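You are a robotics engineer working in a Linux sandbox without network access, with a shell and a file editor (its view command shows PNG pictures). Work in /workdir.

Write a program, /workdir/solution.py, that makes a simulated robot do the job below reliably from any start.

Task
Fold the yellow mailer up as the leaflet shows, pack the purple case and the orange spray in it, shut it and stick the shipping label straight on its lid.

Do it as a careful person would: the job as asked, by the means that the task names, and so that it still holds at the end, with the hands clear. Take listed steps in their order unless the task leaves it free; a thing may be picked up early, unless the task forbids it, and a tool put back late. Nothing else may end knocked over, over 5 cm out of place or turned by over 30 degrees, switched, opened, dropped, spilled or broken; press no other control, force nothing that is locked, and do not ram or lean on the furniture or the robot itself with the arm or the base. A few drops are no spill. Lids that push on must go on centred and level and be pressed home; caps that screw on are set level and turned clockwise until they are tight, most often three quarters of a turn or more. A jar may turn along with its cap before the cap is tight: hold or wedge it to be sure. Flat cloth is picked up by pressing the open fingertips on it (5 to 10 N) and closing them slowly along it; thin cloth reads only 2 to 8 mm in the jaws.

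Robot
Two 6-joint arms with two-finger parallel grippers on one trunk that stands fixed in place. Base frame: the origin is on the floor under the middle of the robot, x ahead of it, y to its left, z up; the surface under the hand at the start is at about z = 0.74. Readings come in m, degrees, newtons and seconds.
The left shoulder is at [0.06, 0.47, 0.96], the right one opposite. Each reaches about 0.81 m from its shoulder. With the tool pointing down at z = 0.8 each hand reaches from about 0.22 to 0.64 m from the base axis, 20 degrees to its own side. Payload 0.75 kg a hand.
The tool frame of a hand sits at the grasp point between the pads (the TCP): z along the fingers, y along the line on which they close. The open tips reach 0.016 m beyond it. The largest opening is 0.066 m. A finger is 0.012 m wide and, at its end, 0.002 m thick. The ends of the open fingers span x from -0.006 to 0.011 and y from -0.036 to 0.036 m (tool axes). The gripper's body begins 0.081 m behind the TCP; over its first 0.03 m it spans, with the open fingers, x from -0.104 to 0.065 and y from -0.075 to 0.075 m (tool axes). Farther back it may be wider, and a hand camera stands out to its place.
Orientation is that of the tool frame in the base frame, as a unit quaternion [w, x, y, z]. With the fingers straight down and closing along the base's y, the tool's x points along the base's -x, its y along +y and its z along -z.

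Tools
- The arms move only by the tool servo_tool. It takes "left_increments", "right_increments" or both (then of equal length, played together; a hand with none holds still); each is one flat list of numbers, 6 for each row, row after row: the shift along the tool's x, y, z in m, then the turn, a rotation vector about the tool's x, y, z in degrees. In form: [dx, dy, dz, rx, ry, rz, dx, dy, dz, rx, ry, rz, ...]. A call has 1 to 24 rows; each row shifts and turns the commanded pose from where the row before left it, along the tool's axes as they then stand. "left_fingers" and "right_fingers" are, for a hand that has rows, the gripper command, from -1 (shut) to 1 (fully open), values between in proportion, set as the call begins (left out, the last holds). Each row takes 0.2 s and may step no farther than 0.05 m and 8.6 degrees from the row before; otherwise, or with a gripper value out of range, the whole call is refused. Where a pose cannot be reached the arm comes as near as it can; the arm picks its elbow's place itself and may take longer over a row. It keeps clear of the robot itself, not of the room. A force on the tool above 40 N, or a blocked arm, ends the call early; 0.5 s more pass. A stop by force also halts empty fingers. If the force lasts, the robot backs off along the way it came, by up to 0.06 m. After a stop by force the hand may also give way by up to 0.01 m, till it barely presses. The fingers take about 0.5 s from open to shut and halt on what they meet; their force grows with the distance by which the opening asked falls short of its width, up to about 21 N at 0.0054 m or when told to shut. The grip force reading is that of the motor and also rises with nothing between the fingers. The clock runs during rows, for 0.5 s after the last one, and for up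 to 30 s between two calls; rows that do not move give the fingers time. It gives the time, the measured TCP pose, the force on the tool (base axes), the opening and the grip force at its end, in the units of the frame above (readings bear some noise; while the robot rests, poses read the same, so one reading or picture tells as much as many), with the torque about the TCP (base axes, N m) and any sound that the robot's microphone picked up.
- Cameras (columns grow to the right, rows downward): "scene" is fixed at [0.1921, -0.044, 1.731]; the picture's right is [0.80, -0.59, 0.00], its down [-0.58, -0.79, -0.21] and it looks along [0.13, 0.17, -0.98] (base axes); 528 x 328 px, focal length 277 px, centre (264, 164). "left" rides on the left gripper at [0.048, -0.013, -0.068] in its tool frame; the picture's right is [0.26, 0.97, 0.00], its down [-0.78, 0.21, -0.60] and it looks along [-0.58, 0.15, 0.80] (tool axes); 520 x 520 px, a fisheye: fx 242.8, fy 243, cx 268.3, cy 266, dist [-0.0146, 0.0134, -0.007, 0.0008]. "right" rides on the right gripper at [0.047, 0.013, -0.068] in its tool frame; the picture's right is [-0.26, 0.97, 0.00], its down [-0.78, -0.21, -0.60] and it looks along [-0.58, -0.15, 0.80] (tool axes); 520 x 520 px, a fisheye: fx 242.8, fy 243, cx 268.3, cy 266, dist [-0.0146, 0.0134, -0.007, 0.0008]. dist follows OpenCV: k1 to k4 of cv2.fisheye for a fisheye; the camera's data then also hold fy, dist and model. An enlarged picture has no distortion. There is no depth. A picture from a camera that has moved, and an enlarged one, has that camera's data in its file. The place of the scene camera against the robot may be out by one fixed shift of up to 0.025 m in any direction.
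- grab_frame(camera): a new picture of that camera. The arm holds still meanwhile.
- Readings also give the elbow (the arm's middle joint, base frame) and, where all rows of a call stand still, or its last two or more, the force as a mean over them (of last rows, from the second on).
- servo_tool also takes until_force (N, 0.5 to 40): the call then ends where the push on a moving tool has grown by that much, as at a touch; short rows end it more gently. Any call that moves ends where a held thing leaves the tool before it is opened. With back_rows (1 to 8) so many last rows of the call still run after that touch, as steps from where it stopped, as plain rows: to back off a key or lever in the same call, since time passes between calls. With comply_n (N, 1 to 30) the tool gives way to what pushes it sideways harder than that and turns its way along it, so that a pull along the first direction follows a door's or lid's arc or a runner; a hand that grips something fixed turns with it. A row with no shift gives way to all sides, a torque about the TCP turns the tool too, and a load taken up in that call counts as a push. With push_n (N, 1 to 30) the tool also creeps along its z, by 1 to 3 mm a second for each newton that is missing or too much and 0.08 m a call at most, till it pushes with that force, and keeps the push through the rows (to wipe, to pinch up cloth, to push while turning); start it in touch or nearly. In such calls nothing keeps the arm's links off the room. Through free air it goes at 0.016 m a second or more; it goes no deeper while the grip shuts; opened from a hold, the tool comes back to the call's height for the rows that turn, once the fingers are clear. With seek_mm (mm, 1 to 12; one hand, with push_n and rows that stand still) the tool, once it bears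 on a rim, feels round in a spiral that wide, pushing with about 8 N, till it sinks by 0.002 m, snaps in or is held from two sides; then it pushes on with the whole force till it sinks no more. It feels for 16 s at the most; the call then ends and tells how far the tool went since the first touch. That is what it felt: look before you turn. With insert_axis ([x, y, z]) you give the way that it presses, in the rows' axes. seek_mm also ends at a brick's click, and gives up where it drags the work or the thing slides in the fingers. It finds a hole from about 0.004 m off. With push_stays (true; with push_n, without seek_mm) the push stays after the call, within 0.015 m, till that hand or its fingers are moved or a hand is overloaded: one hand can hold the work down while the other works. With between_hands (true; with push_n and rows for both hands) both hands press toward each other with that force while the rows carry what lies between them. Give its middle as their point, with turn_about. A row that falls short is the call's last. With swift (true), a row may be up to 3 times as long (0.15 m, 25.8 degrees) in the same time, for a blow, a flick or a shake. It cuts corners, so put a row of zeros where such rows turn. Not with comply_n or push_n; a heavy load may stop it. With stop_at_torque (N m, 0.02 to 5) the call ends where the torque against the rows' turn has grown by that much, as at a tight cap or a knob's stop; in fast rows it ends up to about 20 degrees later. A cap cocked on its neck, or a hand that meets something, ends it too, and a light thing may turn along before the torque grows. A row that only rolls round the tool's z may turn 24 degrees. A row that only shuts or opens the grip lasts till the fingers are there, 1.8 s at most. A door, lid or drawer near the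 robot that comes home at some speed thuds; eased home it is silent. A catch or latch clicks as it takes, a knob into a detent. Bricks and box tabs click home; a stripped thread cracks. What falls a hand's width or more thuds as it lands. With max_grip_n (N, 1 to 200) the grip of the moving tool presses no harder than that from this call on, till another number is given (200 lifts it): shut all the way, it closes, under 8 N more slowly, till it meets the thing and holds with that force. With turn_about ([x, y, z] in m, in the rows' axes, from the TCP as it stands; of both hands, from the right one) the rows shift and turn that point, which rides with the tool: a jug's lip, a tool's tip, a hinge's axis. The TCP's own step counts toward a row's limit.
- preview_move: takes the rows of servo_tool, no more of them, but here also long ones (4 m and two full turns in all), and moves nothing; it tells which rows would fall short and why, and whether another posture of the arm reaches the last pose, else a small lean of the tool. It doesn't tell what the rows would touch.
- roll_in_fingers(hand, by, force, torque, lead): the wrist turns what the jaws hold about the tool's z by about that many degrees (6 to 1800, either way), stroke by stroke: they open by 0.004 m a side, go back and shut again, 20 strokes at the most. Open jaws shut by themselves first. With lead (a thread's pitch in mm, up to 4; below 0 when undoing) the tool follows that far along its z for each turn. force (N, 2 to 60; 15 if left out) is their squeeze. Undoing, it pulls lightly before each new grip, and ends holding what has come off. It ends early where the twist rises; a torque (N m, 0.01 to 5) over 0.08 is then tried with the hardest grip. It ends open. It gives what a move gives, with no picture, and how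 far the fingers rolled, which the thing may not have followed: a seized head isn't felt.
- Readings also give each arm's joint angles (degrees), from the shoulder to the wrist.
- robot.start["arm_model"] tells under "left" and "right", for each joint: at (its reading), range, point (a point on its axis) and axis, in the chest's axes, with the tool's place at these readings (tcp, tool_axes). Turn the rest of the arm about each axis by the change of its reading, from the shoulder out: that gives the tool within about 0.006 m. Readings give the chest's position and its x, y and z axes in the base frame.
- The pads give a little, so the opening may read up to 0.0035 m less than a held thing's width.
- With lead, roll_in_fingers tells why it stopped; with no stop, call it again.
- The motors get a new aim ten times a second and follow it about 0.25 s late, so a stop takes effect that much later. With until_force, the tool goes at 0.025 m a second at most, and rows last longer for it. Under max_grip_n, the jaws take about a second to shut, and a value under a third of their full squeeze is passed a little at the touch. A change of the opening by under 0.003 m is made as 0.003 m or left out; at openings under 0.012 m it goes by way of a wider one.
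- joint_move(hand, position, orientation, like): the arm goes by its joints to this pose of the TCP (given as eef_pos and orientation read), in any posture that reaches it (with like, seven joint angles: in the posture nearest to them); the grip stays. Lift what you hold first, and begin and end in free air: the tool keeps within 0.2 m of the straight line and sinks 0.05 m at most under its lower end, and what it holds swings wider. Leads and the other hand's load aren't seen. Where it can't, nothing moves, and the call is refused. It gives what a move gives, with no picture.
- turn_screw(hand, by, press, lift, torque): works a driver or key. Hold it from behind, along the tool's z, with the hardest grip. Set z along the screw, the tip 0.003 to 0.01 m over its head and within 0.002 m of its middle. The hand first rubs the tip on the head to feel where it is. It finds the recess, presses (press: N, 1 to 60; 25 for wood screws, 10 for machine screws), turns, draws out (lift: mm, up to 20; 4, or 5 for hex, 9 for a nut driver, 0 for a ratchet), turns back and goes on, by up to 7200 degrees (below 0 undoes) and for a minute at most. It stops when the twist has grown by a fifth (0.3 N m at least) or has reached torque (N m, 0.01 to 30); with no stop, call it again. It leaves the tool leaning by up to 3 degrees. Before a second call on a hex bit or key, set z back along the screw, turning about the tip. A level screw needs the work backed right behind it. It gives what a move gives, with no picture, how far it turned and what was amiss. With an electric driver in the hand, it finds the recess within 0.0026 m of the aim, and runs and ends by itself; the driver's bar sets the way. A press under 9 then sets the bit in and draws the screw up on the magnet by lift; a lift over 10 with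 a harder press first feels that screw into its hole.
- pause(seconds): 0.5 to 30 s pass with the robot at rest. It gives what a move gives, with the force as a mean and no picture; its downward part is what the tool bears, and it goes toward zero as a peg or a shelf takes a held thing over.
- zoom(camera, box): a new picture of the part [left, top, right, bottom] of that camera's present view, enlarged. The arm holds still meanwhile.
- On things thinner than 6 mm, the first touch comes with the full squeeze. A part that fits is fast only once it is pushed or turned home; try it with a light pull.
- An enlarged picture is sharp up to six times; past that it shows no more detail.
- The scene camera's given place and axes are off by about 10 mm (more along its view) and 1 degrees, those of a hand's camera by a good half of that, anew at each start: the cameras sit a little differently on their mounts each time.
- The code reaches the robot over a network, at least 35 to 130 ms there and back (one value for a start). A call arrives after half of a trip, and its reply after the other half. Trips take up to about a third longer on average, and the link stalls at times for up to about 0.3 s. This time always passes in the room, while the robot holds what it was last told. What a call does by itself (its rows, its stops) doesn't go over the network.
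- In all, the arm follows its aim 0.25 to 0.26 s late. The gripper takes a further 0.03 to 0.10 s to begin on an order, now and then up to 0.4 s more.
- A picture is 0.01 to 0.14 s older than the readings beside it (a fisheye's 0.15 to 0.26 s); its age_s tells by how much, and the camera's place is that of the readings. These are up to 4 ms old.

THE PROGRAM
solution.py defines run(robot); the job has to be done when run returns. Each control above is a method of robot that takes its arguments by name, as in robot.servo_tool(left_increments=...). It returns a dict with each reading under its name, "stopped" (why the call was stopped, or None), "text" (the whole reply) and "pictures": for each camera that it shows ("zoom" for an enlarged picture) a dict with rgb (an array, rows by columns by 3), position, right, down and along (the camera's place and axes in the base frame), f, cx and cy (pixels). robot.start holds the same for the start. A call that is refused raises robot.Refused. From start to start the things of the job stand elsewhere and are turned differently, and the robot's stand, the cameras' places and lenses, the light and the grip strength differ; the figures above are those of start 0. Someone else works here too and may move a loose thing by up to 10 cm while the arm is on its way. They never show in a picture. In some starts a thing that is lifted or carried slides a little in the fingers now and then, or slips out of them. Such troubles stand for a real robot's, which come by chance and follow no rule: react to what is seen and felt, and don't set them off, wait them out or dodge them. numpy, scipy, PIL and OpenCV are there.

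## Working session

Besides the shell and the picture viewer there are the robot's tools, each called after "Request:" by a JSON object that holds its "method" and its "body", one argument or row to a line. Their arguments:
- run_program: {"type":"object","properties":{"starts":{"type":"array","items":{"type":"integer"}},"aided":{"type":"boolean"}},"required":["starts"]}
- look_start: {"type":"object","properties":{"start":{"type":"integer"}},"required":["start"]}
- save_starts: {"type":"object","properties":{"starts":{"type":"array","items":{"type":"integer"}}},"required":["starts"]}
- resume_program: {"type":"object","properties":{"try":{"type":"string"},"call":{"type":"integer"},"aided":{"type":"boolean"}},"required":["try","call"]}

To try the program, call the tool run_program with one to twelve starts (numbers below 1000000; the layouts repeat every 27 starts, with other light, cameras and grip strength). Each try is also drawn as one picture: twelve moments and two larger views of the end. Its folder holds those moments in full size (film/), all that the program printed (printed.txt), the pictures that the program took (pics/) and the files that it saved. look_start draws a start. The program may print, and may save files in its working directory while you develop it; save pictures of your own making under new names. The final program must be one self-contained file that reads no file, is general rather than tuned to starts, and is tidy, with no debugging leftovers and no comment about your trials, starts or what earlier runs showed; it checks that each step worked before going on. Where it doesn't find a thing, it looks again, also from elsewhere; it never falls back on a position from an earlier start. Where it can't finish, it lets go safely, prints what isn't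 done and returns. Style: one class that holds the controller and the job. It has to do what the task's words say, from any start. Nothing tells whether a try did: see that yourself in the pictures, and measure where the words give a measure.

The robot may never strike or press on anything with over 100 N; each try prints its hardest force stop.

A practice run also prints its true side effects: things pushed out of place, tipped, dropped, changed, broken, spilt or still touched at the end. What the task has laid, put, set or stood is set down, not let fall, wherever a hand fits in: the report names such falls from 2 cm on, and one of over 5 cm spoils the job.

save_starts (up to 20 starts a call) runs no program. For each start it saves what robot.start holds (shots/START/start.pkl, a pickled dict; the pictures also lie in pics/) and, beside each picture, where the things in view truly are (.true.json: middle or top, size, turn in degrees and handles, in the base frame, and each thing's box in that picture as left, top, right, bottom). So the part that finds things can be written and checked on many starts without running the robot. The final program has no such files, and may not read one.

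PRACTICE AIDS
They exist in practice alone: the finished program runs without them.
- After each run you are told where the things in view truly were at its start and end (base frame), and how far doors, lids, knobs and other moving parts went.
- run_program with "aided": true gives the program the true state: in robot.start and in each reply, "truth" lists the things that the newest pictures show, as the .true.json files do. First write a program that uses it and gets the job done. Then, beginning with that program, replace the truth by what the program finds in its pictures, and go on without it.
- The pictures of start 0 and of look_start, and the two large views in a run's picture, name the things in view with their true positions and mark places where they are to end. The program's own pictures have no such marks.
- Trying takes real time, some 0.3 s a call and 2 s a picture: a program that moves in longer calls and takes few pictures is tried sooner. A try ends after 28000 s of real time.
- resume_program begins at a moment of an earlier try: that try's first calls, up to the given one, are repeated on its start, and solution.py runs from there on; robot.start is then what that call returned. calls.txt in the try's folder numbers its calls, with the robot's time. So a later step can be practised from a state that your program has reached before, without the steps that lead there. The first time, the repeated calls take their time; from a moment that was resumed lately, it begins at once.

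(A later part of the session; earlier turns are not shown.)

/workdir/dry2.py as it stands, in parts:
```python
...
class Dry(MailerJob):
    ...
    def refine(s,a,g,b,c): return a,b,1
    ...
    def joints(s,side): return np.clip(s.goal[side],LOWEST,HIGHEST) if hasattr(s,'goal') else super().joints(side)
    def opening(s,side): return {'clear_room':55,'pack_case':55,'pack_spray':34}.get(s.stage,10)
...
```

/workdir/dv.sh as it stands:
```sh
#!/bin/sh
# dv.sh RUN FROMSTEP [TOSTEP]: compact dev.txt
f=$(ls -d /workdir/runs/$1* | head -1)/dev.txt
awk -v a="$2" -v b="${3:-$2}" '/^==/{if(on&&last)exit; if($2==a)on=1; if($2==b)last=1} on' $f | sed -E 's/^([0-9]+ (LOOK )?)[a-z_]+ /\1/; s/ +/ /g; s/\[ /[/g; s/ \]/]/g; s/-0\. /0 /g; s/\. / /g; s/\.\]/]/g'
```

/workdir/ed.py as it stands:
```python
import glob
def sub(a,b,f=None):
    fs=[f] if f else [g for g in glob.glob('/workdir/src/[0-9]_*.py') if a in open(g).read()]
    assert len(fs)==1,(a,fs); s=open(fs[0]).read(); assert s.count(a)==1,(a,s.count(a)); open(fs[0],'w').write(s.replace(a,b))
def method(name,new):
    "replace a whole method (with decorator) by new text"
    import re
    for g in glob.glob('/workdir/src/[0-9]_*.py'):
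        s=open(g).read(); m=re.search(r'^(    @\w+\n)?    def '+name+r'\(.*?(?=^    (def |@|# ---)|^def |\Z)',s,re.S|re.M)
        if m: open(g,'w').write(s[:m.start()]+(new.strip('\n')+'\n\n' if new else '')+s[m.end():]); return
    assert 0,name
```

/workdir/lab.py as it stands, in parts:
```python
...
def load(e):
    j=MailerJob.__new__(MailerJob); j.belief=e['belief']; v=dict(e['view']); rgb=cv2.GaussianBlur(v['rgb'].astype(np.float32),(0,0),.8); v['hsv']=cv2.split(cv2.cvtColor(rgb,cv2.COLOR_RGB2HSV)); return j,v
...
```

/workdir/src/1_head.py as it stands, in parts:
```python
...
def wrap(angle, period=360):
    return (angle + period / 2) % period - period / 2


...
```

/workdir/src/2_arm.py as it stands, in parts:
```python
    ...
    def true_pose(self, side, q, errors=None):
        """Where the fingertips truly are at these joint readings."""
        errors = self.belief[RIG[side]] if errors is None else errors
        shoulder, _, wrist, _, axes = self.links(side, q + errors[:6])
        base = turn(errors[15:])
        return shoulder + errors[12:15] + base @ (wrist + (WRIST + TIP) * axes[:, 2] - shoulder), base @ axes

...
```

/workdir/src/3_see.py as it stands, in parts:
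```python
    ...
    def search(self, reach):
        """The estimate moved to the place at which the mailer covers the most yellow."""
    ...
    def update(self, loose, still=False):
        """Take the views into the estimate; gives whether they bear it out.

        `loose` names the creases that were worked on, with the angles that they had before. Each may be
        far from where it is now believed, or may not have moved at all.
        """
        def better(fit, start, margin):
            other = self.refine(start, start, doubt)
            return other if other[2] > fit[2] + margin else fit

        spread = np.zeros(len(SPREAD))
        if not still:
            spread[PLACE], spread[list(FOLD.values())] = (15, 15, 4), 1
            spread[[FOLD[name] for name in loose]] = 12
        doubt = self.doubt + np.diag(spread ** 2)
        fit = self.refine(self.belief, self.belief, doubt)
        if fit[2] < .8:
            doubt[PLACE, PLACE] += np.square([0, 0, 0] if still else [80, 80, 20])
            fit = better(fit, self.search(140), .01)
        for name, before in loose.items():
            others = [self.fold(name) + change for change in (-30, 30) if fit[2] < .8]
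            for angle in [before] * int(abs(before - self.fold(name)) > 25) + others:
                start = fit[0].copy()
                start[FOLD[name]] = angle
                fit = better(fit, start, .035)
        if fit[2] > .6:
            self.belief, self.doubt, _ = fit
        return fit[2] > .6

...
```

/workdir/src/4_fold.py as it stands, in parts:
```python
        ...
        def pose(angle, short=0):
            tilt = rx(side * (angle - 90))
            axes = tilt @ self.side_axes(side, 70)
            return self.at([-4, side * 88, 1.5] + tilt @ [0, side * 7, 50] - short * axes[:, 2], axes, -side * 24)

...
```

Request:
{"method": "run_program", "body": {
  "starts": [16,27,28,29,31],
  "aided": true
}}

```text
start 16: the program ran to its end; ended at 979 s after 508 calls; force stops 0; side effects: none; picture: runs/085_start16/film.png
truly, at the start (base frame, m): yellow mailer middle [0.3, 0.076, 0.749], turned -90.0 degrees; purple case middle [0.408, 0.438, 0.759], turned -70.0 degrees; yellow mailer inside top [0.304, 0.076, 0.751], turned -90.0 degrees; orange spray middle [0.537, 0.373, 0.765], turned 25.0 degrees; shipping label middle [0.41, -0.236, 0.823], turned -90.0 degrees; yellow mailer right back ear middle [0.389, -0.035, 0.749], turned to 0.0 degrees (shut 90.0, open 0.0); yellow mailer right outer wall middle [0.3, -0.044, 0.749], turned to 0.0 degrees (shut 90.0, open 0.0); yellow mailer right wall top middle [0.3, -0.079, 0.749], turned to -0.0 degrees (shut 90.0, open 0.0); yellow mailer right inner wall middle [0.3, -0.113, 0.749], turned to -0.0 degrees (shut 90.0, open 0.0); yellow mailer right lid wing middle [0.48, -0.024, 0.749], turned to 0.0 degrees (shut 90.0, open 0.0); yellow mailer back wall middle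 [0.391, 0.076, 0.749], turned to -0.0 degrees (shut 90.0, open 0.0); yellow mailer right front ear middle [0.211, -0.035, 0.749], turned to -0.0 degrees (shut 90.0, open 0.0); packing board middle [0.392, 0.076, 0.744], turned -90.0 degrees; label feeder middle [0.453, -0.236, 0.785], turned -90.0 degrees; yellow mailer lid middle [0.479, 0.076, 0.749], turned to 0.0 degrees (shut 90.0, open 0.0); yellow mailer front wall middle [0.21, 0.076, 0.749], turned to 0.0 degrees (shut 90.0, open 0.0)
truly, at the end (base frame, m): yellow mailer inside top [0.4, 0.094, 0.751], turned -88.0 degrees; shipping label middle [0.396, 0.075, 0.812], turned -87.0 degrees; yellow mailer right wall top middle [0.399, 0.009, 0.813], turned to 83.6 degrees (shut 90.0, open 0.0); yellow mailer left wall top middle [0.393, 0.179, 0.813], turned to 87.5 degrees (shut 90.0, open 0.0); yellow mailer right outer wall middle [0.399, 0.005, 0.781], turned to 89.6 degrees (shut 90.0, open 0.0); yellow mailer right lid wing middle [0.4, 0.019, 0.787], turned to 94.8 degrees (shut 90.0, open 0.0); yellow mailer right inner wall middle [0.399, 0.013, 0.782], turned to 95.7 degrees (shut 90.0, open 0.0); yellow mailer left outer wall middle [0.393, 0.182, 0.781], turned to 89.6 degrees (shut 90.0, open 0.0); yellow mailer left lid wing middle [0.394, 0.169, 0.787], turned to 95.6 degrees (shut 90.0, open 0.0); yellow mailer left inner wall middle [0.393, 0.175, 0.782], turned to 91.9 degrees (shut 90.0, open 0.0); yellow mailer lid middle [0.397, 0.094, 0.81], turned to 91.5 degrees (shut 90.0, open 0.0); yellow mailer front wall middle [0.337, 0.092, 0.781], turned to 89.4 degrees (shut 90.0, open 0.0); yellow mailer tuck flap middle [0.34, 0.092, 0.78], turned to 88.1 degrees (shut 90.0, open 0.0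); packing board middle [0.394, 0.076, 0.744], turned -90.0 degrees; yellow mailer back wall middle [0.454, 0.096, 0.781], turned to 90.8 degrees (shut 90.0, open 0.0); label feeder middle [0.455, -0.236, 0.785], turned -90.0 degrees
truly, parts that move: yellow mailer right back ear turns from 90 (shut) to 0 (open) degrees: 0 at the start, -22.6 to 146.6 on the way, 89.5 at the end; yellow mailer right outer wall turns from 90 (shut) to 0 (open) degrees: 0 at the start, -0.1 to 90.5 on the way, 89.6 at the end; yellow mailer right wall top turns from 90 (shut) to 0 (open) degrees: -0 at the start, -0 to 99.6 on the way, 83.6 at the end; yellow mailer right inner wall turns from 90 (shut) to 0 (open) degrees: -0 at the start, -0 to 108.1 on the way, 95.7 at the end; yellow mailer right lid wing turns from 90 (shut) to 0 (open) degrees: 0 at the start, -1.5 to 159.4 on the way, 94.8 at the end; yellow mailer back wall turns from 90 (shut) to 0 (open) degrees: -0 at the start, -0 to 145.9 on the way, 90.8 at the end; yellow mailer right front ear turns from 90 (shut) to 0 (open) degrees: -0 at the start, -66.7 to 140.5 on the way, 89.5 at the end; yellow mailer lid turns from 90 (shut) to 0 (open) degrees: 0 at the start, -53.8 to 91.5 on the way, 91.5 at the end
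The mailer is folded, packed, shut and labelled.

start 27: the program ran to its end; ended at 315 s after 158 calls; force stops 0; side effects: none; picture: runs/085_start27/film.png
truly, at the start (base frame, m): yellow mailer middle [0.3, 0.076, 0.749], turned -90.0 degrees; purple case middle [0.306, 0.376, 0.759], turned -174.0 degrees; yellow mailer inside top [0.304, 0.076, 0.751], turned -90.0 degrees; orange spray middle [0.539, 0.348, 0.765], turned -96.0 degrees; shipping label middle [0.41, -0.236, 0.823], turned -90.0 degrees; yellow mailer right back ear middle [0.389, -0.035, 0.749], turned to 0.0 degrees (shut 90.0, open 0.0); yellow mailer right outer wall middle [0.3, -0.044, 0.749], turned to 0.0 degrees (shut 90.0, open 0.0); yellow mailer back wall middle [0.391, 0.076, 0.749], turned to -0.0 degrees (shut 90.0, open 0.0); packing board middle [0.392, 0.076, 0.744], turned -90.0 degrees; yellow mailer right wall top middle [0.3, -0.079, 0.749], turned to -0.0 degrees (shut 90.0, open 0.0); yellow mailer right inner wall middle [0.3, -0.113, 0.749], turned to -0.0 degrees (shut 90.0, open 0.0); yellow mailer right lid wing middle [0.48, -0.024, 0.749], turned to 0.0 degrees (shut 90.0, open 0.0); yellow mailer right front ear middle [0.211, -0.035, 0.749], turned to -0.0 degrees (shut 90.0, open 0.0); yellow mailer lid middle [0.479, 0.076, 0.749], turned to 0.0 degrees (shut 90.0, open 0.0); yellow mailer front wall middle [0.21, 0.076, 0.749], turned to 0.0 degrees (shut 90.0, open 0.0); yellow mailer left back ear middle [0.389, 0.187, 0.749], turned to 0.0 degrees (shut 90.0, open 0.0)
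truly, at the end (base frame, m): yellow mailer middle [0.405, 0.077, 0.772], turned -89.0 degrees; purple case middle [0.306, 0.376, 0.759], turned -174.0 degrees; yellow mailer inside top [0.409, 0.077, 0.772], turned -89.0 degrees; orange spray middle [0.539, 0.349, 0.765], turned -96.0 degrees; shipping label middle [0.41, -0.236, 0.823], turned -90.0 degrees; yellow mailer left front ear middle [0.355, 0.187, 0.824], turned to -0.5 degrees (shut 90.0, open 0.0); yellow mailer right front ear middle [0.361, -0.035, 0.824], turned to -0.5 degrees (shut 90.0, open 0.0); yellow mailer left inner wall middle [0.4, 0.266, 0.772], turned to -0.0 degrees (shut 90.0, open 0.0); yellow mailer right inner wall middle [0.41, -0.112, 0.773], turned to -0.0 degrees (shut 90.0, open 0.0); yellow mailer left wall top middle [0.401, 0.232, 0.772], turned to 0.0 degrees (shut 90.0, open 0.0); yellow mailer right wall top middle [0.409, -0.078, 0.772], turned to 0.6 degrees (shut 90.0, open 0.0); yellow mailer left outer wall middle [0.401, 0.197, 0.772], turned to 0.0 degrees (shut 90.0, open 0.0); yellow mailer right outer wall middle [0.408, -0.043, 0.772], turned to 0.0 degrees (shut 90.0, open 0.0); label feeder middle [0.453, -0.236, 0.785], turned -90.0 degrees; yellow mailer left back ear middle [0.485, 0.191, 0.758], turned to 0.0 degrees (shut 90.0, open 0.0); yellow mailer front wall middle [0.358, 0.076, 0.825], turned to 83.3 degrees (shut 90.0, open 0.0)
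truly, parts that move: yellow mailer right back ear turns from 90 (shut) to 0 (open) degrees: 0 at the start, -0.5 to 0 on the way, -0.5 at the end; yellow mailer right outer wall turns from 90 (shut) to 0 (open) degrees: 0 at the start, -0.1 to 1.2 on the way, 0 at the end; yellow mailer back wall turns from 90 (shut) to 0 (open) degrees: -0 at the start, -0 to 101.5 on the way, 37.4 at the end; yellow mailer right wall top turns from 90 (shut) to 0 (open) degrees: -0 at the start, -0 to 0.7 on the way, 0.6 at the end; yellow mailer right inner wall turns from 90 (shut) to 0 (open) degrees: -0 at the start, -0 to -0 on the way, -0 at the end; yellow mailer right lid wing turns from 90 (shut) to 0 (open) degrees: 0 at the start, -0.1 to 0 on the way, 0 at the end; yellow mailer right front ear turns from 90 (shut) to 0 (open) degrees: -0 at the start, -13.2 to 0.1 on the way, -0.5 at the end; yellow mailer lid turns from 90 (shut) to 0 (open) degrees: 0 at the start, 0 to 10 on the way, 0.3 at the end
Trouble in 'raise front': INJECTED bear_on.
Trouble in 'raise front': the mailer does not look as it should.
Trouble in 'raise front': the mailer does not look as it should.
Not done: raise front, raise back, lean lid, fold left ears, crease left side, close left side, fold right ears, close right side, set tray, pack case, pack spray, fold tuck, fold left wing, fold right wing, shut lid, stick label

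start 28: the program ran to its end; ended at 1065 s after 548 calls; force stops 2, the hardest at 56 N; side effects: none; picture: runs/085_start28/film.png
truly, at the start (base frame, m): yellow mailer middle [0.3, 0.076, 0.749], turned -90.0 degrees; purple case middle [0.345, 0.369, 0.759], turned 180.0 degrees; yellow mailer inside top [0.304, 0.076, 0.751], turned -90.0 degrees; orange spray middle [0.531, 0.421, 0.765], turned 62.0 degrees; shipping label middle [0.41, -0.236, 0.823], turned -90.0 degrees; yellow mailer right outer wall middle [0.3, -0.044, 0.749], turned to 0.0 degrees (shut 90.0, open 0.0); yellow mailer right wall top middle [0.3, -0.079, 0.749], turned to -0.0 degrees (shut 90.0, open 0.0); yellow mailer right inner wall middle [0.3, -0.113, 0.749], turned to -0.0 degrees (shut 90.0, open 0.0); yellow mailer right front ear middle [0.211, -0.035, 0.749], turned to -0.0 degrees (shut 90.0, open 0.0); yellow mailer right back ear middle [0.389, -0.035, 0.749], turned to 0.0 degrees (shut 90.0, open 0.0); yellow mailer front wall middle [0.21, 0.076, 0.749], turned to 0.0 degrees (shut 90.0, open 0.0); yellow mailer back wall middle [0.391, 0.076, 0.749], turned to -0.0 degrees (shut 90.0, open 0.0); packing board middle [0.392, 0.076, 0.744], turned -90.0 degrees; yellow mailer left inner wall middle [0.3, 0.265, 0.749], turned to -0.0 degrees (shut 90.0, open 0.0); yellow mailer right lid wing middle [0.48, -0.024, 0.749], turned to 0.0 degrees (shut 90.0, open 0.0); yellow mailer left wall top middle [0.3, 0.231, 0.749], turned to -0.0 degrees (shut 90.0, open 0.0)
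truly, at the end (base frame, m): yellow mailer middle [0.398, 0.111, 0.749], turned -81.0 degrees; purple case middle [0.395, 0.114, 0.762], turned -171.0 degrees; yellow mailer inside top [0.402, 0.112, 0.751], turned -81.0 degrees; orange spray middle [0.398, 0.137, 0.79], turned 7.0 degrees; shipping label middle [0.412, -0.236, 0.823], turned -90.0 degrees; yellow mailer left lid wing middle [0.466, 0.224, 0.864], turned to -1.4 degrees (shut 90.0, open 0.0); yellow mailer right lid wing middle [0.499, 0.026, 0.864], turned to -1.3 degrees (shut 90.0, open 0.0); yellow mailer left wall top middle [0.384, 0.195, 0.813], turned to 81.6 degrees (shut 90.0, open 0.0); yellow mailer right wall top middle [0.412, 0.027, 0.813], turned to 80.6 degrees (shut 90.0, open 0.0); yellow mailer left outer wall middle [0.384, 0.198, 0.781], turned to 89.6 degrees (shut 90.0, open 0.0); yellow mailer left inner wall middle [0.385, 0.191, 0.782], turned to 97.7 degrees (shut 90.0, open 0.0); yellow mailer right outer wall middle [0.413, 0.024, 0.781], turned to 89.6 degrees (shut 90.0, open 0.0); yellow mailer left front ear middle [0.352, 0.19, 0.78], turned to 89.5 degrees (shut 90.0, open 0.0); yellow mailer right inner wall middle [0.411, 0.031, 0.783], turned to 98.7 degrees (shut 90.0, open 0.0); yellow mailer tuck flap middle [0.49, 0.126, 0.938], turned to 62.5 degrees (shut 90.0, open 0.0); label feeder middle [0.455, -0.236, 0.785], turned -90.0 degrees
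truly, parts that move: yellow mailer right outer wall turns from 90 (shut) to 0 (open) degrees: 0 at the start, -0.1 to 90.5 on the way, 89.6 at the end; yellow mailer right wall top turns from 90 (shut) to 0 (open) degrees: -0 at the start, -0 to 99.6 on the way, 80.6 at the end; yellow mailer right inner wall turns from 90 (shut) to 0 (open) degrees: -0 at the start, -0.1 to 109.3 on the way, 98.7 at the end; yellow mailer right front ear turns from 90 (shut) to 0 (open) degrees: -0 at the start, -69.1 to 143.3 on the way, 89.5 at the end; yellow mailer right back ear turns from 90 (shut) to 0 (open) degrees: 0 at the start, -24.9 to 143.4 on the way, 89.5 at the end; yellow mailer front wall turns from 90 (shut) to 0 (open) degrees: 0 at the start, 0 to 159.8 on the way, 89.5 at the end; yellow mailer back wall turns from 90 (shut) to 0 (open) degrees: -0 at the start, -0 to 146.7 on the way, 89.6 at the end; yellow mailer left inner wall turns from 90 (shut) to 0 (open) degrees: -0 at the start, -0 to 109.8 on the way, 97.7 at the end
Trouble in 'raise back': INJECTED bear_on.
Trouble in 'fold left ears': stopped in row 4 (left hand): the force on the tool passed its limit at 40 N (the readings are from after the stop); the commanded pose is now the measured one.
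Trouble in 'close left side': INJECTED rock_side.
Trouble in 'fold right ears': INJECTED sweep_ear.
Trouble in 'pack case': stopped in row 6 (left hand): the force on the tool passed its limit at 56 N (the readings are from after the stop); the commanded pose is now the measured one.
Trouble in 'fold tuck': INJECTED fold_tuck.
Trouble in 'fold tuck': the tuck flap is not in the fingers.
Trouble in 'fold tuck': the tuck flap is not in the fingers.
Not done: fold tuck, fold left wing, fold right wing, shut lid, stick label

start 29: the program ran to its end; ended at 225 s after 130 calls; force stops 0; side effects: none; picture: runs/085_start29/film.png
truly, at the start (base frame, m): yellow mailer middle [0.3, 0.076, 0.749], turned -90.0 degrees; purple case middle [0.307, 0.372, 0.759], turned -17.0 degrees; yellow mailer inside top [0.304, 0.076, 0.751], turned -90.0 degrees; orange spray middle [0.541, 0.451, 0.765], turned -10.0 degrees; shipping label middle [0.41, -0.236, 0.823], turned -90.0 degrees; yellow mailer left inner wall middle [0.3, 0.265, 0.749], turned to -0.0 degrees (shut 90.0, open 0.0); yellow mailer left wall top middle [0.3, 0.231, 0.749], turned to -0.0 degrees (shut 90.0, open 0.0); yellow mailer right outer wall middle [0.3, -0.044, 0.749], turned to 0.0 degrees (shut 90.0, open 0.0); yellow mailer right wall top middle [0.3, -0.079, 0.749], turned to -0.0 degrees (shut 90.0, open 0.0); yellow mailer right front ear middle [0.211, -0.035, 0.749], turned to -0.0 degrees (shut 90.0, open 0.0); yellow mailer left back ear middle [0.389, 0.187, 0.749], turned to 0.0 degrees (shut 90.0, open 0.0); yellow mailer right inner wall middle [0.3, -0.113, 0.749], turned to -0.0 degrees (shut 90.0, open 0.0); yellow mailer left outer wall middle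 [0.3, 0.196, 0.749], turned to 0.0 degrees (shut 90.0, open 0.0); yellow mailer right back ear middle [0.389, -0.035, 0.749], turned to 0.0 degrees (shut 90.0, open 0.0); yellow mailer front wall middle [0.21, 0.076, 0.749], turned to 0.0 degrees (shut 90.0, open 0.0); yellow mailer back wall middle [0.391, 0.076, 0.749], turned to -0.0 degrees (shut 90.0, open 0.0)
truly, at the end (base frame, m): yellow mailer middle [0.349, 0.078, 0.749], turned -91.0 degrees; purple case middle [0.307, 0.372, 0.759], turned -17.0 degrees; yellow mailer inside top [0.353, 0.078, 0.751], turned -91.0 degrees; orange spray middle [0.541, 0.451, 0.765], turned -10.0 degrees; shipping label middle [0.41, -0.236, 0.823], turned -90.0 degrees; yellow mailer left inner wall middle [0.352, 0.267, 0.75], turned to -0.0 degrees (shut 90.0, open 0.0); yellow mailer right inner wall middle [0.347, -0.111, 0.75], turned to -0.0 degrees (shut 90.0, open 0.0); yellow mailer left wall top middle [0.352, 0.233, 0.75], turned to 0.0 degrees (shut 90.0, open 0.0); yellow mailer right wall top middle [0.347, -0.077, 0.75], turned to -0.0 degrees (shut 90.0, open 0.0); yellow mailer left outer wall middle [0.351, 0.198, 0.749], turned to 0.0 degrees (shut 90.0, open 0.0); yellow mailer right outer wall middle [0.348, -0.042, 0.75], turned to 0.0 degrees (shut 90.0, open 0.0); label feeder middle [0.453, -0.236, 0.785], turned -90.0 degrees; yellow mailer left front ear middle [0.262, 0.19, 0.749], turned to 0.0 degrees (shut 90.0, open 0.0); yellow mailer right front ear middle [0.259, -0.032, 0.75], turned to 0.0 degrees (shut 90.0, open 0.0); yellow mailer right back ear middle [0.437, -0.034, 0.75], turned to 0.0 degrees (shut 90.0, open 0.0); yellow mailer left back ear middle [0.44, 0.188, 0.75],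 turned to 0.0 degrees (shut 90.0, open 0.0)
truly, parts that move: yellow mailer left inner wall turns from 90 (shut) to 0 (open) degrees: -0 at the start, -0 to -0 on the way, -0 at the end; yellow mailer left wall top turns from 90 (shut) to 0 (open) degrees: -0 at the start, -0 to -0 on the way, 0 at the end; yellow mailer right outer wall turns from 90 (shut) to 0 (open) degrees: 0 at the start, 0 to 0 on the way, 0 at the end; yellow mailer right wall top turns from 90 (shut) to 0 (open) degrees: -0 at the start, -0 to -0 on the way, -0 at the end; yellow mailer right front ear turns from 90 (shut) to 0 (open) degrees: -0 at the start, -0 to -0 on the way, 0 at the end; yellow mailer left back ear turns from 90 (shut) to 0 (open) degrees: 0 at the start, 0 to 0 on the way, 0 at the end; yellow mailer right inner wall turns from 90 (shut) to 0 (open) degrees: -0 at the start, -0 to -0 on the way, -0 at the end; yellow mailer left outer wall turns from 90 (shut) to 0 (open) degrees: 0 at the start, 0 to 0 on the way, 0 at the end
Trouble in 'crease walls': the mailer does not look as it should.
Trouble in 'crease walls': the mailer does not look as it should.
Trouble in 'crease walls': the mailer does not look as it should.
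Not done: crease walls, square up, raise front, raise back, lean lid, fold left ears, crease left side, close left side, fold right ears, close right side, set tray, pack case, pack spray, fold tuck, fold left wing, fold right wing, shut lid, stick label

start 31: the program ran to its end; ended at 284 s after 144 calls; force stops 0; side effects: order box left front ear is still touched; picture: runs/085_start31/film.png
truly, at the start (base frame, m): yellow mailer middle [0.3, 0.076, 0.749], turned -90.0 degrees; purple case middle [0.411, 0.387, 0.759], turned 146.0 degrees; yellow mailer inside top [0.304, 0.076, 0.751], turned -90.0 degrees; orange spray middle [0.527, 0.39, 0.765], turned -176.0 degrees; shipping label middle [0.41, -0.236, 0.823], turned -90.0 degrees; yellow mailer right outer wall middle [0.3, -0.044, 0.749], turned to 0.0 degrees (shut 90.0, open 0.0); yellow mailer right wall top middle [0.3, -0.079, 0.749], turned to -0.0 degrees (shut 90.0, open 0.0); yellow mailer right inner wall middle [0.3, -0.113, 0.749], turned to -0.0 degrees (shut 90.0, open 0.0); yellow mailer right front ear middle [0.211, -0.035, 0.749], turned to -0.0 degrees (shut 90.0, open 0.0); yellow mailer right back ear middle [0.389, -0.035, 0.749], turned to 0.0 degrees (shut 90.0, open 0.0); yellow mailer front wall middle [0.21, 0.076, 0.749], turned to 0.0 degrees (shut 90.0, open 0.0); yellow mailer left inner wall middle [0.3, 0.265, 0.749], turned to -0.0 degrees (shut 90.0, open 0.0); yellow mailer back wall middle [0.391, 0.076, 0.749], turned to -0.0 degrees (shut 90.0, open 0.0); packing board middle [0.392, 0.076, 0.744], turned -90.0 degrees; yellow mailer left wall top middle [0.3, 0.231, 0.749], turned to -0.0 degrees (shut 90.0, open 0.0); yellow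 mailer right lid wing middle [0.48, -0.024, 0.749], turned to 0.0 degrees (shut 90.0, open 0.0)
truly, at the end (base frame, m): yellow mailer middle [0.324, 0.134, 0.749], turned -62.0 degrees; purple case middle [0.411, 0.387, 0.759], turned 146.0 degrees; yellow mailer inside top [0.327, 0.136, 0.751], turned -62.0 degrees; orange spray middle [0.558, 0.369, 0.765], turned -165.0 degrees; shipping label middle [0.41, -0.236, 0.823], turned -90.0 degrees; yellow mailer left inner wall middle [0.236, 0.302, 0.749], turned to -0.0 degrees (shut 90.0, open 0.0); yellow mailer right inner wall middle [0.411, -0.033, 0.75], turned to -0.0 degrees (shut 90.0, open 0.0); yellow mailer right lid wing middle [0.495, 0.11, 0.839], turned to -1.0 degrees (shut 90.0, open 0.0); yellow mailer left wall top middle [0.252, 0.272, 0.75], turned to -0.0 degrees (shut 90.0, open 0.0); yellow mailer right wall top middle [0.396, -0.003, 0.75], turned to -0.0 degrees (shut 90.0, open 0.0); yellow mailer left lid wing middle [0.402, 0.288, 0.839], turned to 0.7 degrees (shut 90.0, open 0.0); yellow mailer right back ear middle [0.446, 0.073, 0.772], turned to 0.0 degrees (shut 90.0, open 0.0); yellow mailer left outer wall middle [0.268, 0.241, 0.749], turned to 0.0 degrees (shut 90.0, open 0.0); yellow mailer right outer wall middle [0.379, 0.028, 0.75], turned to 0.1 degrees (shut 90.0, open 0.0); yellow mailer left front ear middle [0.195, 0.192, 0.76], turned to -1.8 degrees (shut 90.0, open 0.0); yellow mailer left back ear middle [0.343, 0.27, 0.772], turned to 0.0 degrees (shut 90.0, open 0.0)
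truly, parts that move: yellow mailer right outer wall turns from 90 (shut) to 0 (open) degrees: 0 at the start, 0 to 1.1 on the way, 0.1 at the end; yellow mailer right wall top turns from 90 (shut) to 0 (open) degrees: -0 at the start, -0 to -0 on the way, -0 at the end; yellow mailer right inner wall turns from 90 (shut) to 0 (open) degrees: -0 at the start, -0 to -0 on the way, -0 at the end; yellow mailer right front ear turns from 90 (shut) to 0 (open) degrees: -0 at the start, -0 to 0.1 on the way, 0.1 at the end; yellow mailer right back ear turns from 90 (shut) to 0 (open) degrees: 0 at the start, 0 to 0 on the way, 0 at the end; yellow mailer front wall turns from 90 (shut) to 0 (open) degrees: 0 at the start, 0 to 72 on the way, 22.7 at the end; yellow mailer left inner wall turns from 90 (shut) to 0 (open) degrees: -0 at the start, -0 to -0 on the way, -0 at the end; yellow mailer back wall turns from 90 (shut) to 0 (open) degrees: -0 at the start, -0 to 102.6 on the way, 47.5 at the end
Trouble in 'crease walls': INJECTED crease_back.
Trouble in 'crease walls': the left arm cannot take that posture.
Trouble in 'crease walls': the tuck flap is not in the fingers.
Not done: crease walls, square up, raise front, raise back, lean lid, fold left ears, crease left side, close left side, fold right ears, close right side, set tray, pack case, pack spray, fold tuck, fold left wing, fold right wing, shut lid, stick label
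```

```bash
cd /workdir; sh dv.sh 085_start29 clear_room crease_walls | cut -c1-200 | head -40; grep LOOK runs/085_start29/dev.txt | head -18 | cut -c1-90 | tail -4; grep -h "LOOK crease_walls" runs/08[2345]*/dev.txt | awk '{print $4}' | sort | uniq -c | tr '\n' ' ' | tr -s ' '
```

```text
== clear_room from call 55
56 l[44 260 189] e[0 0 -1]f F[-5 7 -2] op66.0 M[0 0 0]
57 ITEM case [316 377] 73 true [307 372 759] 73.0 0
58 l[43 260 190] e[0 0 -1]f F[-4 6 -4] op66.0 M[0 0 0]
59 ITEM spray none true [541 451 765] 80.0 0
60 ITEM spray [485 402] 81 true [541 451 765] 80.0 0
61 l[-1 196 191] e[-1 -1 -1]f F[9 -6 1] op66.0 M[0 0 0]
64 LOOK 0.70 1.5s [308.9 79.5 0.2] err [59.3 59.9 0]
END clear_room 64 t108 [300 76 0]
== crease_walls from call 64
65 l[142 115 63] e[-1 1 0]f F[-9 5 3] op0.0 M[-59.3 -59.9 -0]
66 r[140 -115 67] e[-1 0 1]f F[-11 -8 4] op0.0 M[-59.3 -59.9 -0]
67 l[143 116 10] e[1 2 -1]f F[0 0 5] op0.0 r[143 -116 14] e[3 -1 0]f F[-8 -8 7] op0.0 M[-59.3 -59.9 -0]
68 l[144 116 1] e[2 2 2] F[-1 2 11] op0.0 r[141 -115 3] e[1 1 2] F[-4 -5 5] op0.0 M[-59.3 -59.9 -0]
69 l[159 112 3] e[-1 -3 5] F[-13 7 8] op0.0 r[156 -111 6] e[-2 4 4] F[-16 -9 9] op0.0 M[-60.8 -59.9 0.2]
70 l[153 118 42] e[0 2 0] F[13 -6 -6] op0.0 r[151 -117 44] e[0 0 -1] F[13 9 -8] op0.0 M[-60.8 -59.9 0.2]
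73 LOOK FAIL 1.5s [350.4 79.5 0] err [60.8 59.9 -0.2]
76 LOOK FAIL 1.3s [350.4 79.5 0] err [60.8 59.9 -0.2]
TROUBLE 76 the mailer does not look as it should
END crease_walls 76 t123 [340 76 0]
79 r[150 -117 45] e[0 1 0] F[6 4 0] op24.0 M[-60.8 -59.9 0.2]
80 r[132 -162 157] e[-1 2 -1]f F[-1 0 -8] op24.0 M[-60.8 -59.9 0.2]
81 l[154 118 44] e[1 0 1] F[-7 4 -2] op24.0 M[-60.8 -59.9 0.2]
82 l[143 137 170] e[1 1 0]f F[1 0 -8] op24.0 M[-60.8 -59.9 0.2]
83 l[1 198 192] e[1 1 1]f F[10 -5 1] op24.0 M[-60.8 -59.9 0.2]
84 r[-1 -195 193] e[-1 2 2]f F[10 10 -1] op24.0 M[-60.8 -59.9 0.2]
87 LOOK 0.67 16.4s [349.1 79.7 -0.3] err [59.5 60.1 -0.4] F=1 B=1 lid=-2 tuck=4 Lfe=2/0 Lbe=0/0 Lw=0 Lo=4/0 Lt=-5/0 Li=-4/0 Rfe=-0/0 Rbe=-0/0 Rw=1 Ro=1/0 Rt=-1/-0 Ri=-2/-0
48 LOOK calibrate 0.92 0.2s [309.3  78.4   0.1] err [9.3 2.4 0.1]
51 LOOK calibrate 0.92 0.2s [309.3  78.2   0.1] err [9.3 2.2 0.1]
55 LOOK calibrate 0.89 0.6s [249.6  19.6   0.2] err [-50.4 -56.4   0.2]
64 LOOK clear_room 0.70 1.5s [308.9  79.5   0.2] err [59.3 59.9  0. ]
 1 0.65 1 0.66 1 0.67 1 0.69 1 0.70 1 0.74 1 0.75 4 0.76 3 0.77 4 0.79 10 0.80 4 0.81 3 0.82 2 0.83 4 0.84 3 0.85 2 0.86 3 0.87 5 0.88 6 0.90 2 0.91 8 0.92 4 0.93 1 0.94 6 FAIL 
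```

```bash
cd /workdir; cat > /tmp/e4.py <<'EOF'
import sys; sys.path.insert(0,'/workdir')
from ed import *
sub('''        def better(fit, start, margin):
            other = self.refine(start, start, doubt)
''','''        def better(fit, start, guess, margin):
            other = self.refine(start, guess, doubt)
''')
sub("better(fit, self.search(140), .01)","better(fit, self.search(140), self.belief, .01)")
sub("better(fit, start, .035)","better(fit, start, start, .035)")
EOF
python3 /tmp/e4.py; f=runs/085_start28/dev.txt; sq() { sed -E 's/^([0-9]+ (LOOK )?)[a-z_]+ /\1/; s/ +/ /g; s/\[ /[/g; s/ \]/]/g; s/-0\. /0 /g; s/\. / /g; s/\.\]/]/g' | cut -c1-${1:-150}; }; grep -n -m1 -A14 "TROUBLE.*bear_on" $f | sq 260; grep -B8 -A2 "TROUBLE.*40 N" $f | sq; grep -B9 -A8 "TROUBLE.*56 N" $f | sq
```

```text
115:TROUBLE 148 INJECTED bear_on
116-END raise_back 148 t303 [387 76 -2] Rbe=-5 B=139 Lbe=-5
117-151 raise_back r[-27 -129 8] e[0 0 1] F[0 -1 0] op65.5 M[-0.1 -0.5 0.1] B=136 Rbe=-3 Lbe=-3
118-152 raise_back r[-35 -186 113] e[-2 0 0]f F[0 1 -8] op65.5 M[-0.1 -0.5 0.1]
119-153 raise_back l[27 12 44] e[0 -1 1] F[-3 3 0] op24.0 M[-2.1 1.5 0.1]
120-154 raise_back l[38 45 165] e[3 0 0]f F[0 0 -6] op24.0 M[-35.1 11.5 11.1] B=91 Rbe=-1 Lbe=-1
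121-155 raise_back l[2 197 192] e[1 0 0]f F[12 -4 1] op24.0 M[-34.1 11.5 11.1]
122-156 raise_back r[-1 -195 191] e[-1 1 0]f F[0 -1 -8] op65.5 M[-34.1 11.5 11.1]
123-159 LOOK raise_back 0.92 1.7s [351.1 86 9] err [-0.6 0.2 -0.2] F=96 B=75 lid=1/1 tuck=1/1 Lfe=-39 Lbe=-0/-1 Lw=0/-0 Lo=1 Lt=1/0 Li=-1/-0 Rfe=-38/-39 Rbe=0 Rw=1/-0 Ro=2 Rt=-2/1 Ri=1/-0
124-== raise_back from call 159
125-160 raise_back l[1 146 191] e[1 0 1]f F[-7 8 -3] op0.0 M[0.6 -0.2 0.2]
126-161 raise_back r[-26 -130 29] e[1 1 2]f F[-5 -5 4] op49.5 M[0.6 -0.2 0.2] B=75
127-162 raise_back r[-26 -131 7] e[4 8 16] F[-4 -2 22] op50.0 M[0.6 0.8 0.2]
128-165 LOOK raise_back 0.85 0.5s [352.2 86.5 9] err [0.4 -0.4 -0.1]
129-166 raise_back l[56 148 195] e[0 0 0]f F[2 -1 4] op0.0 M[0.6 0.4 0.1]
== fold_left_ears from call 201
202 r[-9 -127 28] e[1 1 1]f F[-7 -7 6] op50.0 M[0.2 0.1 0.2]
203 r[-9 -128 7] e[4 8 17] F[-1 1 18] op50.5 M[0.2 0.1 0.2]
206 LOOK 0.82 0.4s [352.9 86 8] err [0.2 0.1 -0.1]
207 l[-80 126 126] e[1 -2 1]f F[1 2 -7] op32.0 M[-0.2 -0.1 0.1]
208 l[-82 116 36] e[-2 -1 0]f F[1 -2 5] op32.0 M[-0.2 -0.1 0.1]
209 l[-83 115 36] e[-2 -1 0] F[1 0 7] op2.0 M[-0.2 -0.1 0.1] Lfe=-41
211 STOP stopped in row 4 (left hand): the force on the tool passed its limit at 40 N (the readings are from after the stop); the commanded pose is no
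TROUBLE 213 stopped in row 4 (left hand): the force on the tool passed its limit at 40 N (the readings are from after the stop); the commanded pose is
END fold_left_ears 213 t440 [366 88 3] F=142 Lfe=-47
216 r[-8 -129 7] e[0 0 0] F[1 1 -1] op66.0 M[13.8 -2.1 -6.9] Lfe=-50 F=139
== pack_case from call 415
418 LOOK 0.89 0.5s [389.5 86.5 0.5] err [-0.3 -0.4 -0.6] Lt=63/82 Li=91/98 Rt=90/80 Ri=91/99
419 l[44 260 190] e[1 0 0]f F[-11 5 -4] op66.0 M[0.3 0.4 0.6]
420 ITEM case [344 369] -89 true [346 371 759] -90.0 0
421 l[-43 279 150] e[-1 -1 0]f F[10 -4 0] op66.0 M[0.3 0.4 0.6]
422 l[-42 279 76] e[1 0 1]f F[2 -1 5] op66.0 M[0.3 0.4 0.6]
423 ITEM case [346 366] -89 true [346 371 759] -90.0 0
424 l[-40 276 38] e[0 0 0]f F[2 0 4] op66.0 M[0.3 0.4 0.6]
425 STOP stopped in row 6 (left hand): the force on the tool passed its limit at 56 N (the readings are from after the stop); the commanded pose is no
TROUBLE 427 stopped in row 6 (left hand): the force on the tool passed its limit at 56 N (the readings are from after the stop); the commanded pose is
END pack_case 427 t870 [390 89 1]
430 r[-2 -192 190] e[0 0 0] F[2 3 -1] op51.5 M[0.3 0.4 0.6]
431 r[-5 -227 314] e[1 -1 2]f F[0 0 -7] op51.5 M[0.3 0.4 0.6]
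432 l[-39 276 21] e[0 0 0] F[0 0 0] op66.0 M[0.3 0.4 0.6]
433 l[-41 275 151] e[-1 -1 0]f F[0 1 -8] op66.0 M[0.3 0.4 0.6]
434 l[0 198 191] e[0 1 0]f F[-10 4 -2] op66.0 M[0.3 0.4 0.6]
435 r[0 -196 192] e[0 1 1]f F[1 0 5] op51.5 M[0.3 0.4 0.6]
438 LOOK 0.92 0.5s [389.6 86.4 0.6] err [-0.1 -0.5 -0.6] F=90 B=90 lid=-30 tuck=4 Lfe=90/90 Lbe=90/90 Lw=0/-0 Lo=90/90 Lt=60/82 Li=91/98 Rfe=90/90 Rbe
```

```bash
cd /workdir; cat > cen.py <<'EOF'
"how far the case moves across the jaws when gripped = centring error"
import sys; from lv import *
for d in sorted(sum([glob.glob(f'/workdir/runs/{r}*') for r in sys.argv[1:]],[])):
    log=pickle.load(open(d+'/log.pkl','rb')); b=None; prev=None; o=[]
    for e in log:
        if 'post' in e: b=e['post']
        if e['stage'] not in('pack_case','clear_room') or 'left_opening' not in e['r'] or b is None: continue
        J.belief=b; J.reading=e['r']; T={t['name']:t for t in e['r'].get('truth',[])}.get('purple case')
        if not T: continue
        p,R=J.pose(1); c=np.array(T['centre'])*1e3
        if prev is not None and prev[1]>60 and 50<J.opening(1)<60 and p[2]<765: o.append(f"across{(c-prev[0])@R[:,1]:5.1f} turn{wrap(T['yaw']-prev[2],180):3.0f} at{c[:2].round()} q6{J.joints(1)[5]:.0f} e{(p-J.true_pose(1,e['goal'][1])[0])@R[:,1]:.1f}")
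        prev=c,J.opening(1),T['yaw']
    if o: print(d[14:],*o)
EOF
python3 cen.py 08[0-5]; grep "LOOK calibrate" runs/085_start28/dev.txt | tail -1; grep -A16 "^438 LOOK" runs/085_start28/dev.txt | tail -15 | cut -c1-110
```

```text
080_start10 across -2.7 turn -1 at[415. 427.] q620 e-3.2
080_start13 across  0.0 turn  0 at[446. 456.] q6-88 e-0.2
081_start30 across  0.9 turn  0 at[412. 466.] q6-65 e-0.7
081_start38 across  1.2 turn  0 at[316. 396.] q6-32 e0.9
081_start49 across  2.0 turn  0 at[444. 287.] q6-22 e0.0
081_start52 across  2.0 turn  0 at[366. 395.] q6-14 e0.8
081_start8 across  1.2 turn  0 at[331. 506.] q6-5 e0.5
082_start21 across -1.0 turn  0 at[275. 461.] q672 e-1.3
082_start34 across -1.0 turn -1 at[360. 369.] q655 e-1.5
082_start49 across  1.0 turn  0 at[444. 286.] q6-22 e-0.2 across -2.0 turn -1 at[353. 422.] q6-8 e-3.4
082_start51 across  0.0 turn  0 at[360. 489.] q658 e0.0
082_start59 across  1.3 turn  0 at[414. 506.] q6-18 e0.7
082_start77 across  2.2 turn  0 at[440. 459.] q67 e0.7
083_start109 across  0.0 turn  0 at[346. 369.] q668 e-0.9
083_start137 across  2.2 turn  0 at[310. 371.] q684 e1.3
083_start166 across  1.4 turn  0 at[411. 388.] q6-67 e-0.1
083_start195 across  0.7 turn  0 at[486. 502.] q6-43 e0.2
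083_start225 across -1.0 turn  0 at[352. 369.] q6-12 e-1.4
083_start255 across -0.9 turn  0 at[327. 392.] q6-40 e-0.9
084_start14 across  0.0 turn  0 at[375. 408.] q684 e-0.7
084_start15 across  1.0 turn  0 at[338. 368.] q6-16 e0.5
084_start16 across -3.2 turn  0 at[410. 435.] q6-24 e-4.0
084_start17 across  1.0 turn  0 at[387. 448.] q6-19 e0.5
084_start18 across  2.1 turn  0 at[466. 450.] q6-45 e1.1
084_start19 across  1.0 turn  0 at[364. 373.] q6-19 e0.2
084_start20 across  0.7 turn  0 at[405. 450.] q644 e-0.6
084_start26 across -0.2 turn  0 at[376. 375.] q659 e-1.1
085_start16 across  1.3 turn -1 at[408. 439.] q6-25 e0.1
085_start28 across  0.0 turn  0 at[323. 321.] q656 e0.6
55 LOOK calibrate 0.90 0.2s [299.7  73.9   0.1] err [-0.3 -2.1  0.1]
441 LOOK pack_case 0.92 0.6s [389.7  86.4   0.5] err [-0.1 -0.4 -0.6] Lt=59/82 Li=91/98 Rt=86/80 Ri=93/99
442 pack_case l[45 261 191] e[1 1 1]f F[-11 4 -3] op66.0 M[0.1 0.4 0.6]
443 ITEM case [321. 318.] -90 true [323. 321. 759.] -90.0 0
444 pack_case l[-68 228 150] e[-1 -1 0]f F[10 -5 0] op66.0 M[0.1 0.4 0.6]
445 pack_case l[-68 228 75] e[-1 -1 0]f F[1 -1 6] op66.0 M[0.1 0.4 0.6]
446 ITEM case [322. 316.] -90 true [323. 321. 759.] -90.0 0
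447 pack_case l[-66 226 38] e[-1 -1 0]f F[3 -1 5] op66.0 M[0.1 0.4 0.6]
448 pack_case l[-65 228 5] e[1 1 -1]f F[3 -3 5] op66.0 M[0.1 0.4 0.6]
449 pack_case l[-65 228 5] e[1 1 -1] F[0 0 8] op55.0 M[0.1 0.4 0.6]
450 pack_case l[-65 228 5] e[1 1 -1] F[0 0 7] op55.0 M[0.1 0.4 0.6]
451 pack_case l[-64 227 104] e[1 0 -1]f F[-1 1 -8] op55.0 M[0.1 0.4 0.6]
452 pack_case l[-2 187 110] e[0 0 0]f F[-10 6 -1] op55.0 M[0.1 0.4 0.6]
453 ITEM case [389. 271.] -90 true [387. 280. 864.] 270.0 0
454 pack_case l[-2 -3 109] e[0 1 -1] F[-10 12 -2] op55.0 M[0.1 0.4 0.6]
455 pack_case l[-2 -3 21] e[0 1 0]f F[3 -2 4] op55.0 M[0.1 0.4 0.6]
```

```bash
cd /workdir; f=runs/085_start28/dev.txt; sq() { sed -E 's/^([0-9]+ (LOOK )?)[a-z_]+ /\1/; s/ +/ /g; s/\[ /[/g; s/ \]/]/g; s/-0\. /0 /g; s/\. / /g; s/\.\]/]/g' | cut -c1-${1:-150}; }; grep -B1 -A20 "TROUBLE.*INJECTED fold_tuck" $f | sq 130; echo; grep -A32 "TROUBLE.*rock_side" $f | sq 150;  echo; grep -B1 -A20 "TROUBLE.*crease_back" runs/085_start31/dev.txt | sq 130
```

```text
494 l[77 52 172] e[0 -1 2] F[0 0 5] op2.0 M[1.4 1 -0.2] tuck=109 lid=-26 Lt=82
TROUBLE 494 INJECTED fold_tuck
END fold_tuck 494 t973 [388 90 0] lid=-26 tuck=109
497 r[-20 -78 69] e[1 0 0] F[-2 -2 -1] op66.0 M[0.4 2 -1.2]
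498 r[-22 -126 182] e[-1 0 -1]f F[-1 1 -6] op66.0 M[0.4 1 -1.2]
499 l[77 52 172] e[0 0 1] F[-1 0 0] op26.2 M[0.4 1 -1.2] Lw=-6 tuck=94
500 l[77 132 220] e[-1 0 -1]f F[12 -1 -6] op26.0 M[12.4 20 10.8] Lw=-1 tuck=63
501 l[1 198 193] e[0 1 1]f F[12 -2 1] op26.0 M[12.4 20 10.8]
502 r[1 -196 193] e[1 1 1]f F[-1 0 -7] op66.0 M[12.4 20 10.8]
505 LOOK 0.91 0.5s [398.2 106.5 10.5] err [-0.6 -0.4 -0.6] F=90 B=90 lid=-25/-26 tuck=4/63 Lfe=90/90 Lbe=90/90 Lw=-1/-1 Lo=90/90 L
== fold_tuck from call 505
506 l[1 198 192] e[1 1 1]f F[10 -4 0] op26.0 M[0.6 0.4 0.6]
509 LOOK 0.92 0.5s [398.2 106.5 10.6] err [-0.6 -0.4 -0.6] lid=-25 tuck=4/63 Lt=60/82 Li=91/98
510 r[-22 -145 143] e[1 0 -1]f F[-9 -10 1] op56.0 M[0.6 0.4 0.6]
511 r[-22 -79 85] e[0 0 1]f F[-10 -11 3] op56.0 M[0.6 0.4 0.6]
512 r[-22 -78 69] e[-2 7 18] F[0 0 19] op56.0 M[0.6 0.4 0.6]
514 l[122 170 203] e[0 0 -1]f F[-10 0 4] op44.0 M[0.6 0.4 0.6]
515 l[122 53 204] e[-1 0 0]f F[-11 3 5] op44.0 M[0.6 1.4 0.6]
516 l[123 53 204] e[0 0 -1] F[-9 2 4] op0.0 M[0.6 1.4 0.6]
TROUBLE 516 the tuck flap is not in the fingers
END fold_tuck 516 t1008 [399 110 11] tuck=63
519 r[-21 -77 70] e[1 0 0] F[3 4 -2] op66.0 M[-0.4 1.4 -0.4]

TROUBLE 301 INJECTED rock_side
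END close_left_side 301 t638 [374 82 -4] Rbe=3 Li=109 Lt=69 Lfe=90 Lo=90 Lbe=90
304 r[63 -115 41] e[0 0 0] F[-2 -1 0] op26.0 M[6.3 -4.4 0.6] tilt8 Rbe=-2
305 r[57 -175 145] e[0 -1 1]f F[-1 1 -7] op26.0 M[6.3 -4.4 0.6] tilt9 Lt=72 B=91
306 l[-5 83 20] e[0 0 0] F[0 -1 0] op32.5 M[7.3 -0.4 1.6] Li=102 Lt=77
307 l[-6 96 148] e[-1 0 -1]f F[-1 0 -8] op32.5 M[7.3 -0.4 1.6]
308 l[-1 196 191] e[-1 -1 -1]f F[12 -4 2] op32.5 M[7.3 -0.4 1.6]
309 r[0 -197 191] e[-1 0 0]f F[0 0 -7] op26.0 M[7.3 -0.4 1.6]
312 LOOK 0.87 0.4s [375.1 80.7 -2.2] err [-0.7 -0.1 -0.4] F=91 B=92 lid=-29 tuck=4 Lfe=90/90 Lbe=90/90 Lw=1/-0 Lo=90/90 Lt=88/77 Li=90/102 Rfe=-10/-11
== close_left_side from call 312
313 r[-12 -57 24] e[-1 1 0]f F[-7 -10 5] op16.0 M[0.7 0.1 0.4]
314 r[-12 -55 6] e[0 3 8] F[-7 -11 11] op16.0 M[1.7 2.1 0.4]
315 l[-8 124 140] e[0 0 -1]f F[1 0 4] op48.5 M[1.7 2.1 0.4]
316 l[-5 80 63] e[2 -2 1]f F[-5 3 4] op48.5 M[1.7 3.1 0.4]
317 l[-8 73 59] e[0 0 -1] F[-7 5 1] op48.5 M[2.7 3.1 0.4]
318 r[-12 -67 92] e[0 0 0] F[-1 0 -8] op16.0 M[1.7 2.1 0.4]
319 r[56 -111 84] e[-1 0 0] F[-10 -6 3] op60.0 M[5.7 1.1 3.4] Rw=-2
320 r[60 -110 41] e[2 0 2]f F[-6 -4 6] op60.0 M[5.7 1.1 3.4] Lt=78 Li=101
321 r[61 -110 41] e[3 0 2] F[-3 -3 4] op2.0 M[2.7 5.1 0.4] Rbe=2
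322 r[60 -111 41] e[3 0 4] F[11 6 -5] op2.0 M[2.7 4.1 0.4]
323 l[-7 70 31] e[1 2 0] F[-8 11 3] op48.8 M[2.7 4.1 0.4]
324 l[-8 74 23] e[0 1 0] F[-8 9 2] op48.5 M[2.7 4.1 0.4]
325 l[-7 75 23] e[0 2 0] F[-4 6 4] op34.3 M[3.7 3.1 0.4]
326 l[-8 75 23] e[0 2 0] F[4 -4 1] op36.5 M[1.7 3.1 0.4]
327 l[-7 79 18] e[0 0 0] F[-8 9 2] op36.5 M[1.7 3.1 0.4]
328 HEARD heard: click, click
328 l[-6 81 18] e[1 2 0] F[-4 7 3] op21.0 M[2.7 2.1 1.4]
329 l[-7 82 18] e[0 3 0] F[-4 4 -1] op23.8 M[0.7 3.1 1.4]
330 l[-6 81 16] e[1 -1 2] F[-3 3 3] op23.8 M[0.7 3.1 1.4]
331 l[-5 84 16] e[2 2 2] F[-2 6 7] op8.5 M[2.7 -0.9 2.4] Rbe=5
332 l[-6 87 16] e[1 2 1] F[10 -9 -4] op8.5 M[0.7 2.1 1.4]
332 NOTE rocks 0
333 r[58 -110 42] e[1 1 5] F[8 4 -3] op30.0 M[-0.3 2.1 1.4] Rbe=-1

92 l[-34 52 204] e[3 0 1] F[10 -3 -9] op65.6 M[0.2 0.6 -0.5] B=102
TROUBLE 92 INJECTED crease_back
END crease_walls 92 t178 [340 81 -4] F=38 B=102 lid=10
95 r[-34 -48 6] e[1 3 5] F[1 0 0] op23.8 M[-2.8 -3.4 -0.5] lid=7
96 r[-42 -76 126] e[0 0 -1]f F[-2 -1 -8] op24.0 M[-39.8 -10.4 11.5] tilt10 lid=3 B=80
97 l[-34 52 205] e[1 0 1] F[-1 0 0] op65.6 M[-39.8 -10.4 11.5] tilt11
98 l[-35 133 253] e[0 1 -1]f F[-1 0 -8] op65.6 M[-23.8 40.6 39.5] tilt20 B=63
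99 l[0 197 192] e[0 0 0]f F[2 0 -5] op65.6 M[-30.8 41.6 44.5] tilt8 lid=1 F=29 B=54
100 r[0 -196 192] e[-1 0 0]f F[10 10 1] op24.0 M[-30.8 41.6 44.5] tilt8
103 LOOK 0.65 11.5s [307.4 121 40.3] err [0.8 0.1 -0.3] F=21 B=64/54 lid=1/1 tuck=-0/0 Lfe=-0 Lbe=1/0 Lw=-0/0 Lo=13/0 Lt=-5/-0 Li=
== crease_walls from call 103
104 r[99 -119 112] e[-2 -1 0] F[-3 -4 4] op24.0 M[-0.8 -1.1 0.3] tilt8 Rw=-3
105 r[-4 -69 109] e[-1 -1 -1]f F[7 9 -5] op0.0 M[-0.8 -1.1 0.3] tilt8 Rw=-1
106 r[11 -53 20] e[0 0 -1]f F[0 -1 4] op0.0 M[-0.8 -1.1 0.3] tilt8
107 r[14 -52 1] e[0 3 7] F[12 16 9] op0.0 M[-0.8 -0.1 0.3] B=62 F=21
109 l[336 85 74] e[0 1 0]f F[1 0 4] op65.6 M[9.2 6.9 -9.7] B=50
TROUBLE 109 the left arm cannot take that posture
END crease_walls 109 t220 [319 129 31] F=22 B=50 lid=1
112 r[18 -54 5] e[0 0 -2] F[15 22 3] op24.0 M[9.2 6.9 -9.7]
113 r[13 -80 136] e[2 0 3]f F[-3 -4 -7] op24.0 M[9.2 6.9 -9.7]
114 l[336 85 75] e[0 0 0] F[0 0 -2] op65.6 M[9.2 6.9 -9.7]
115 l[334 85 124] e[0 -1 -1]f F[0 1 -8] op65.6 M[9.2 6.9 -9.7]
```

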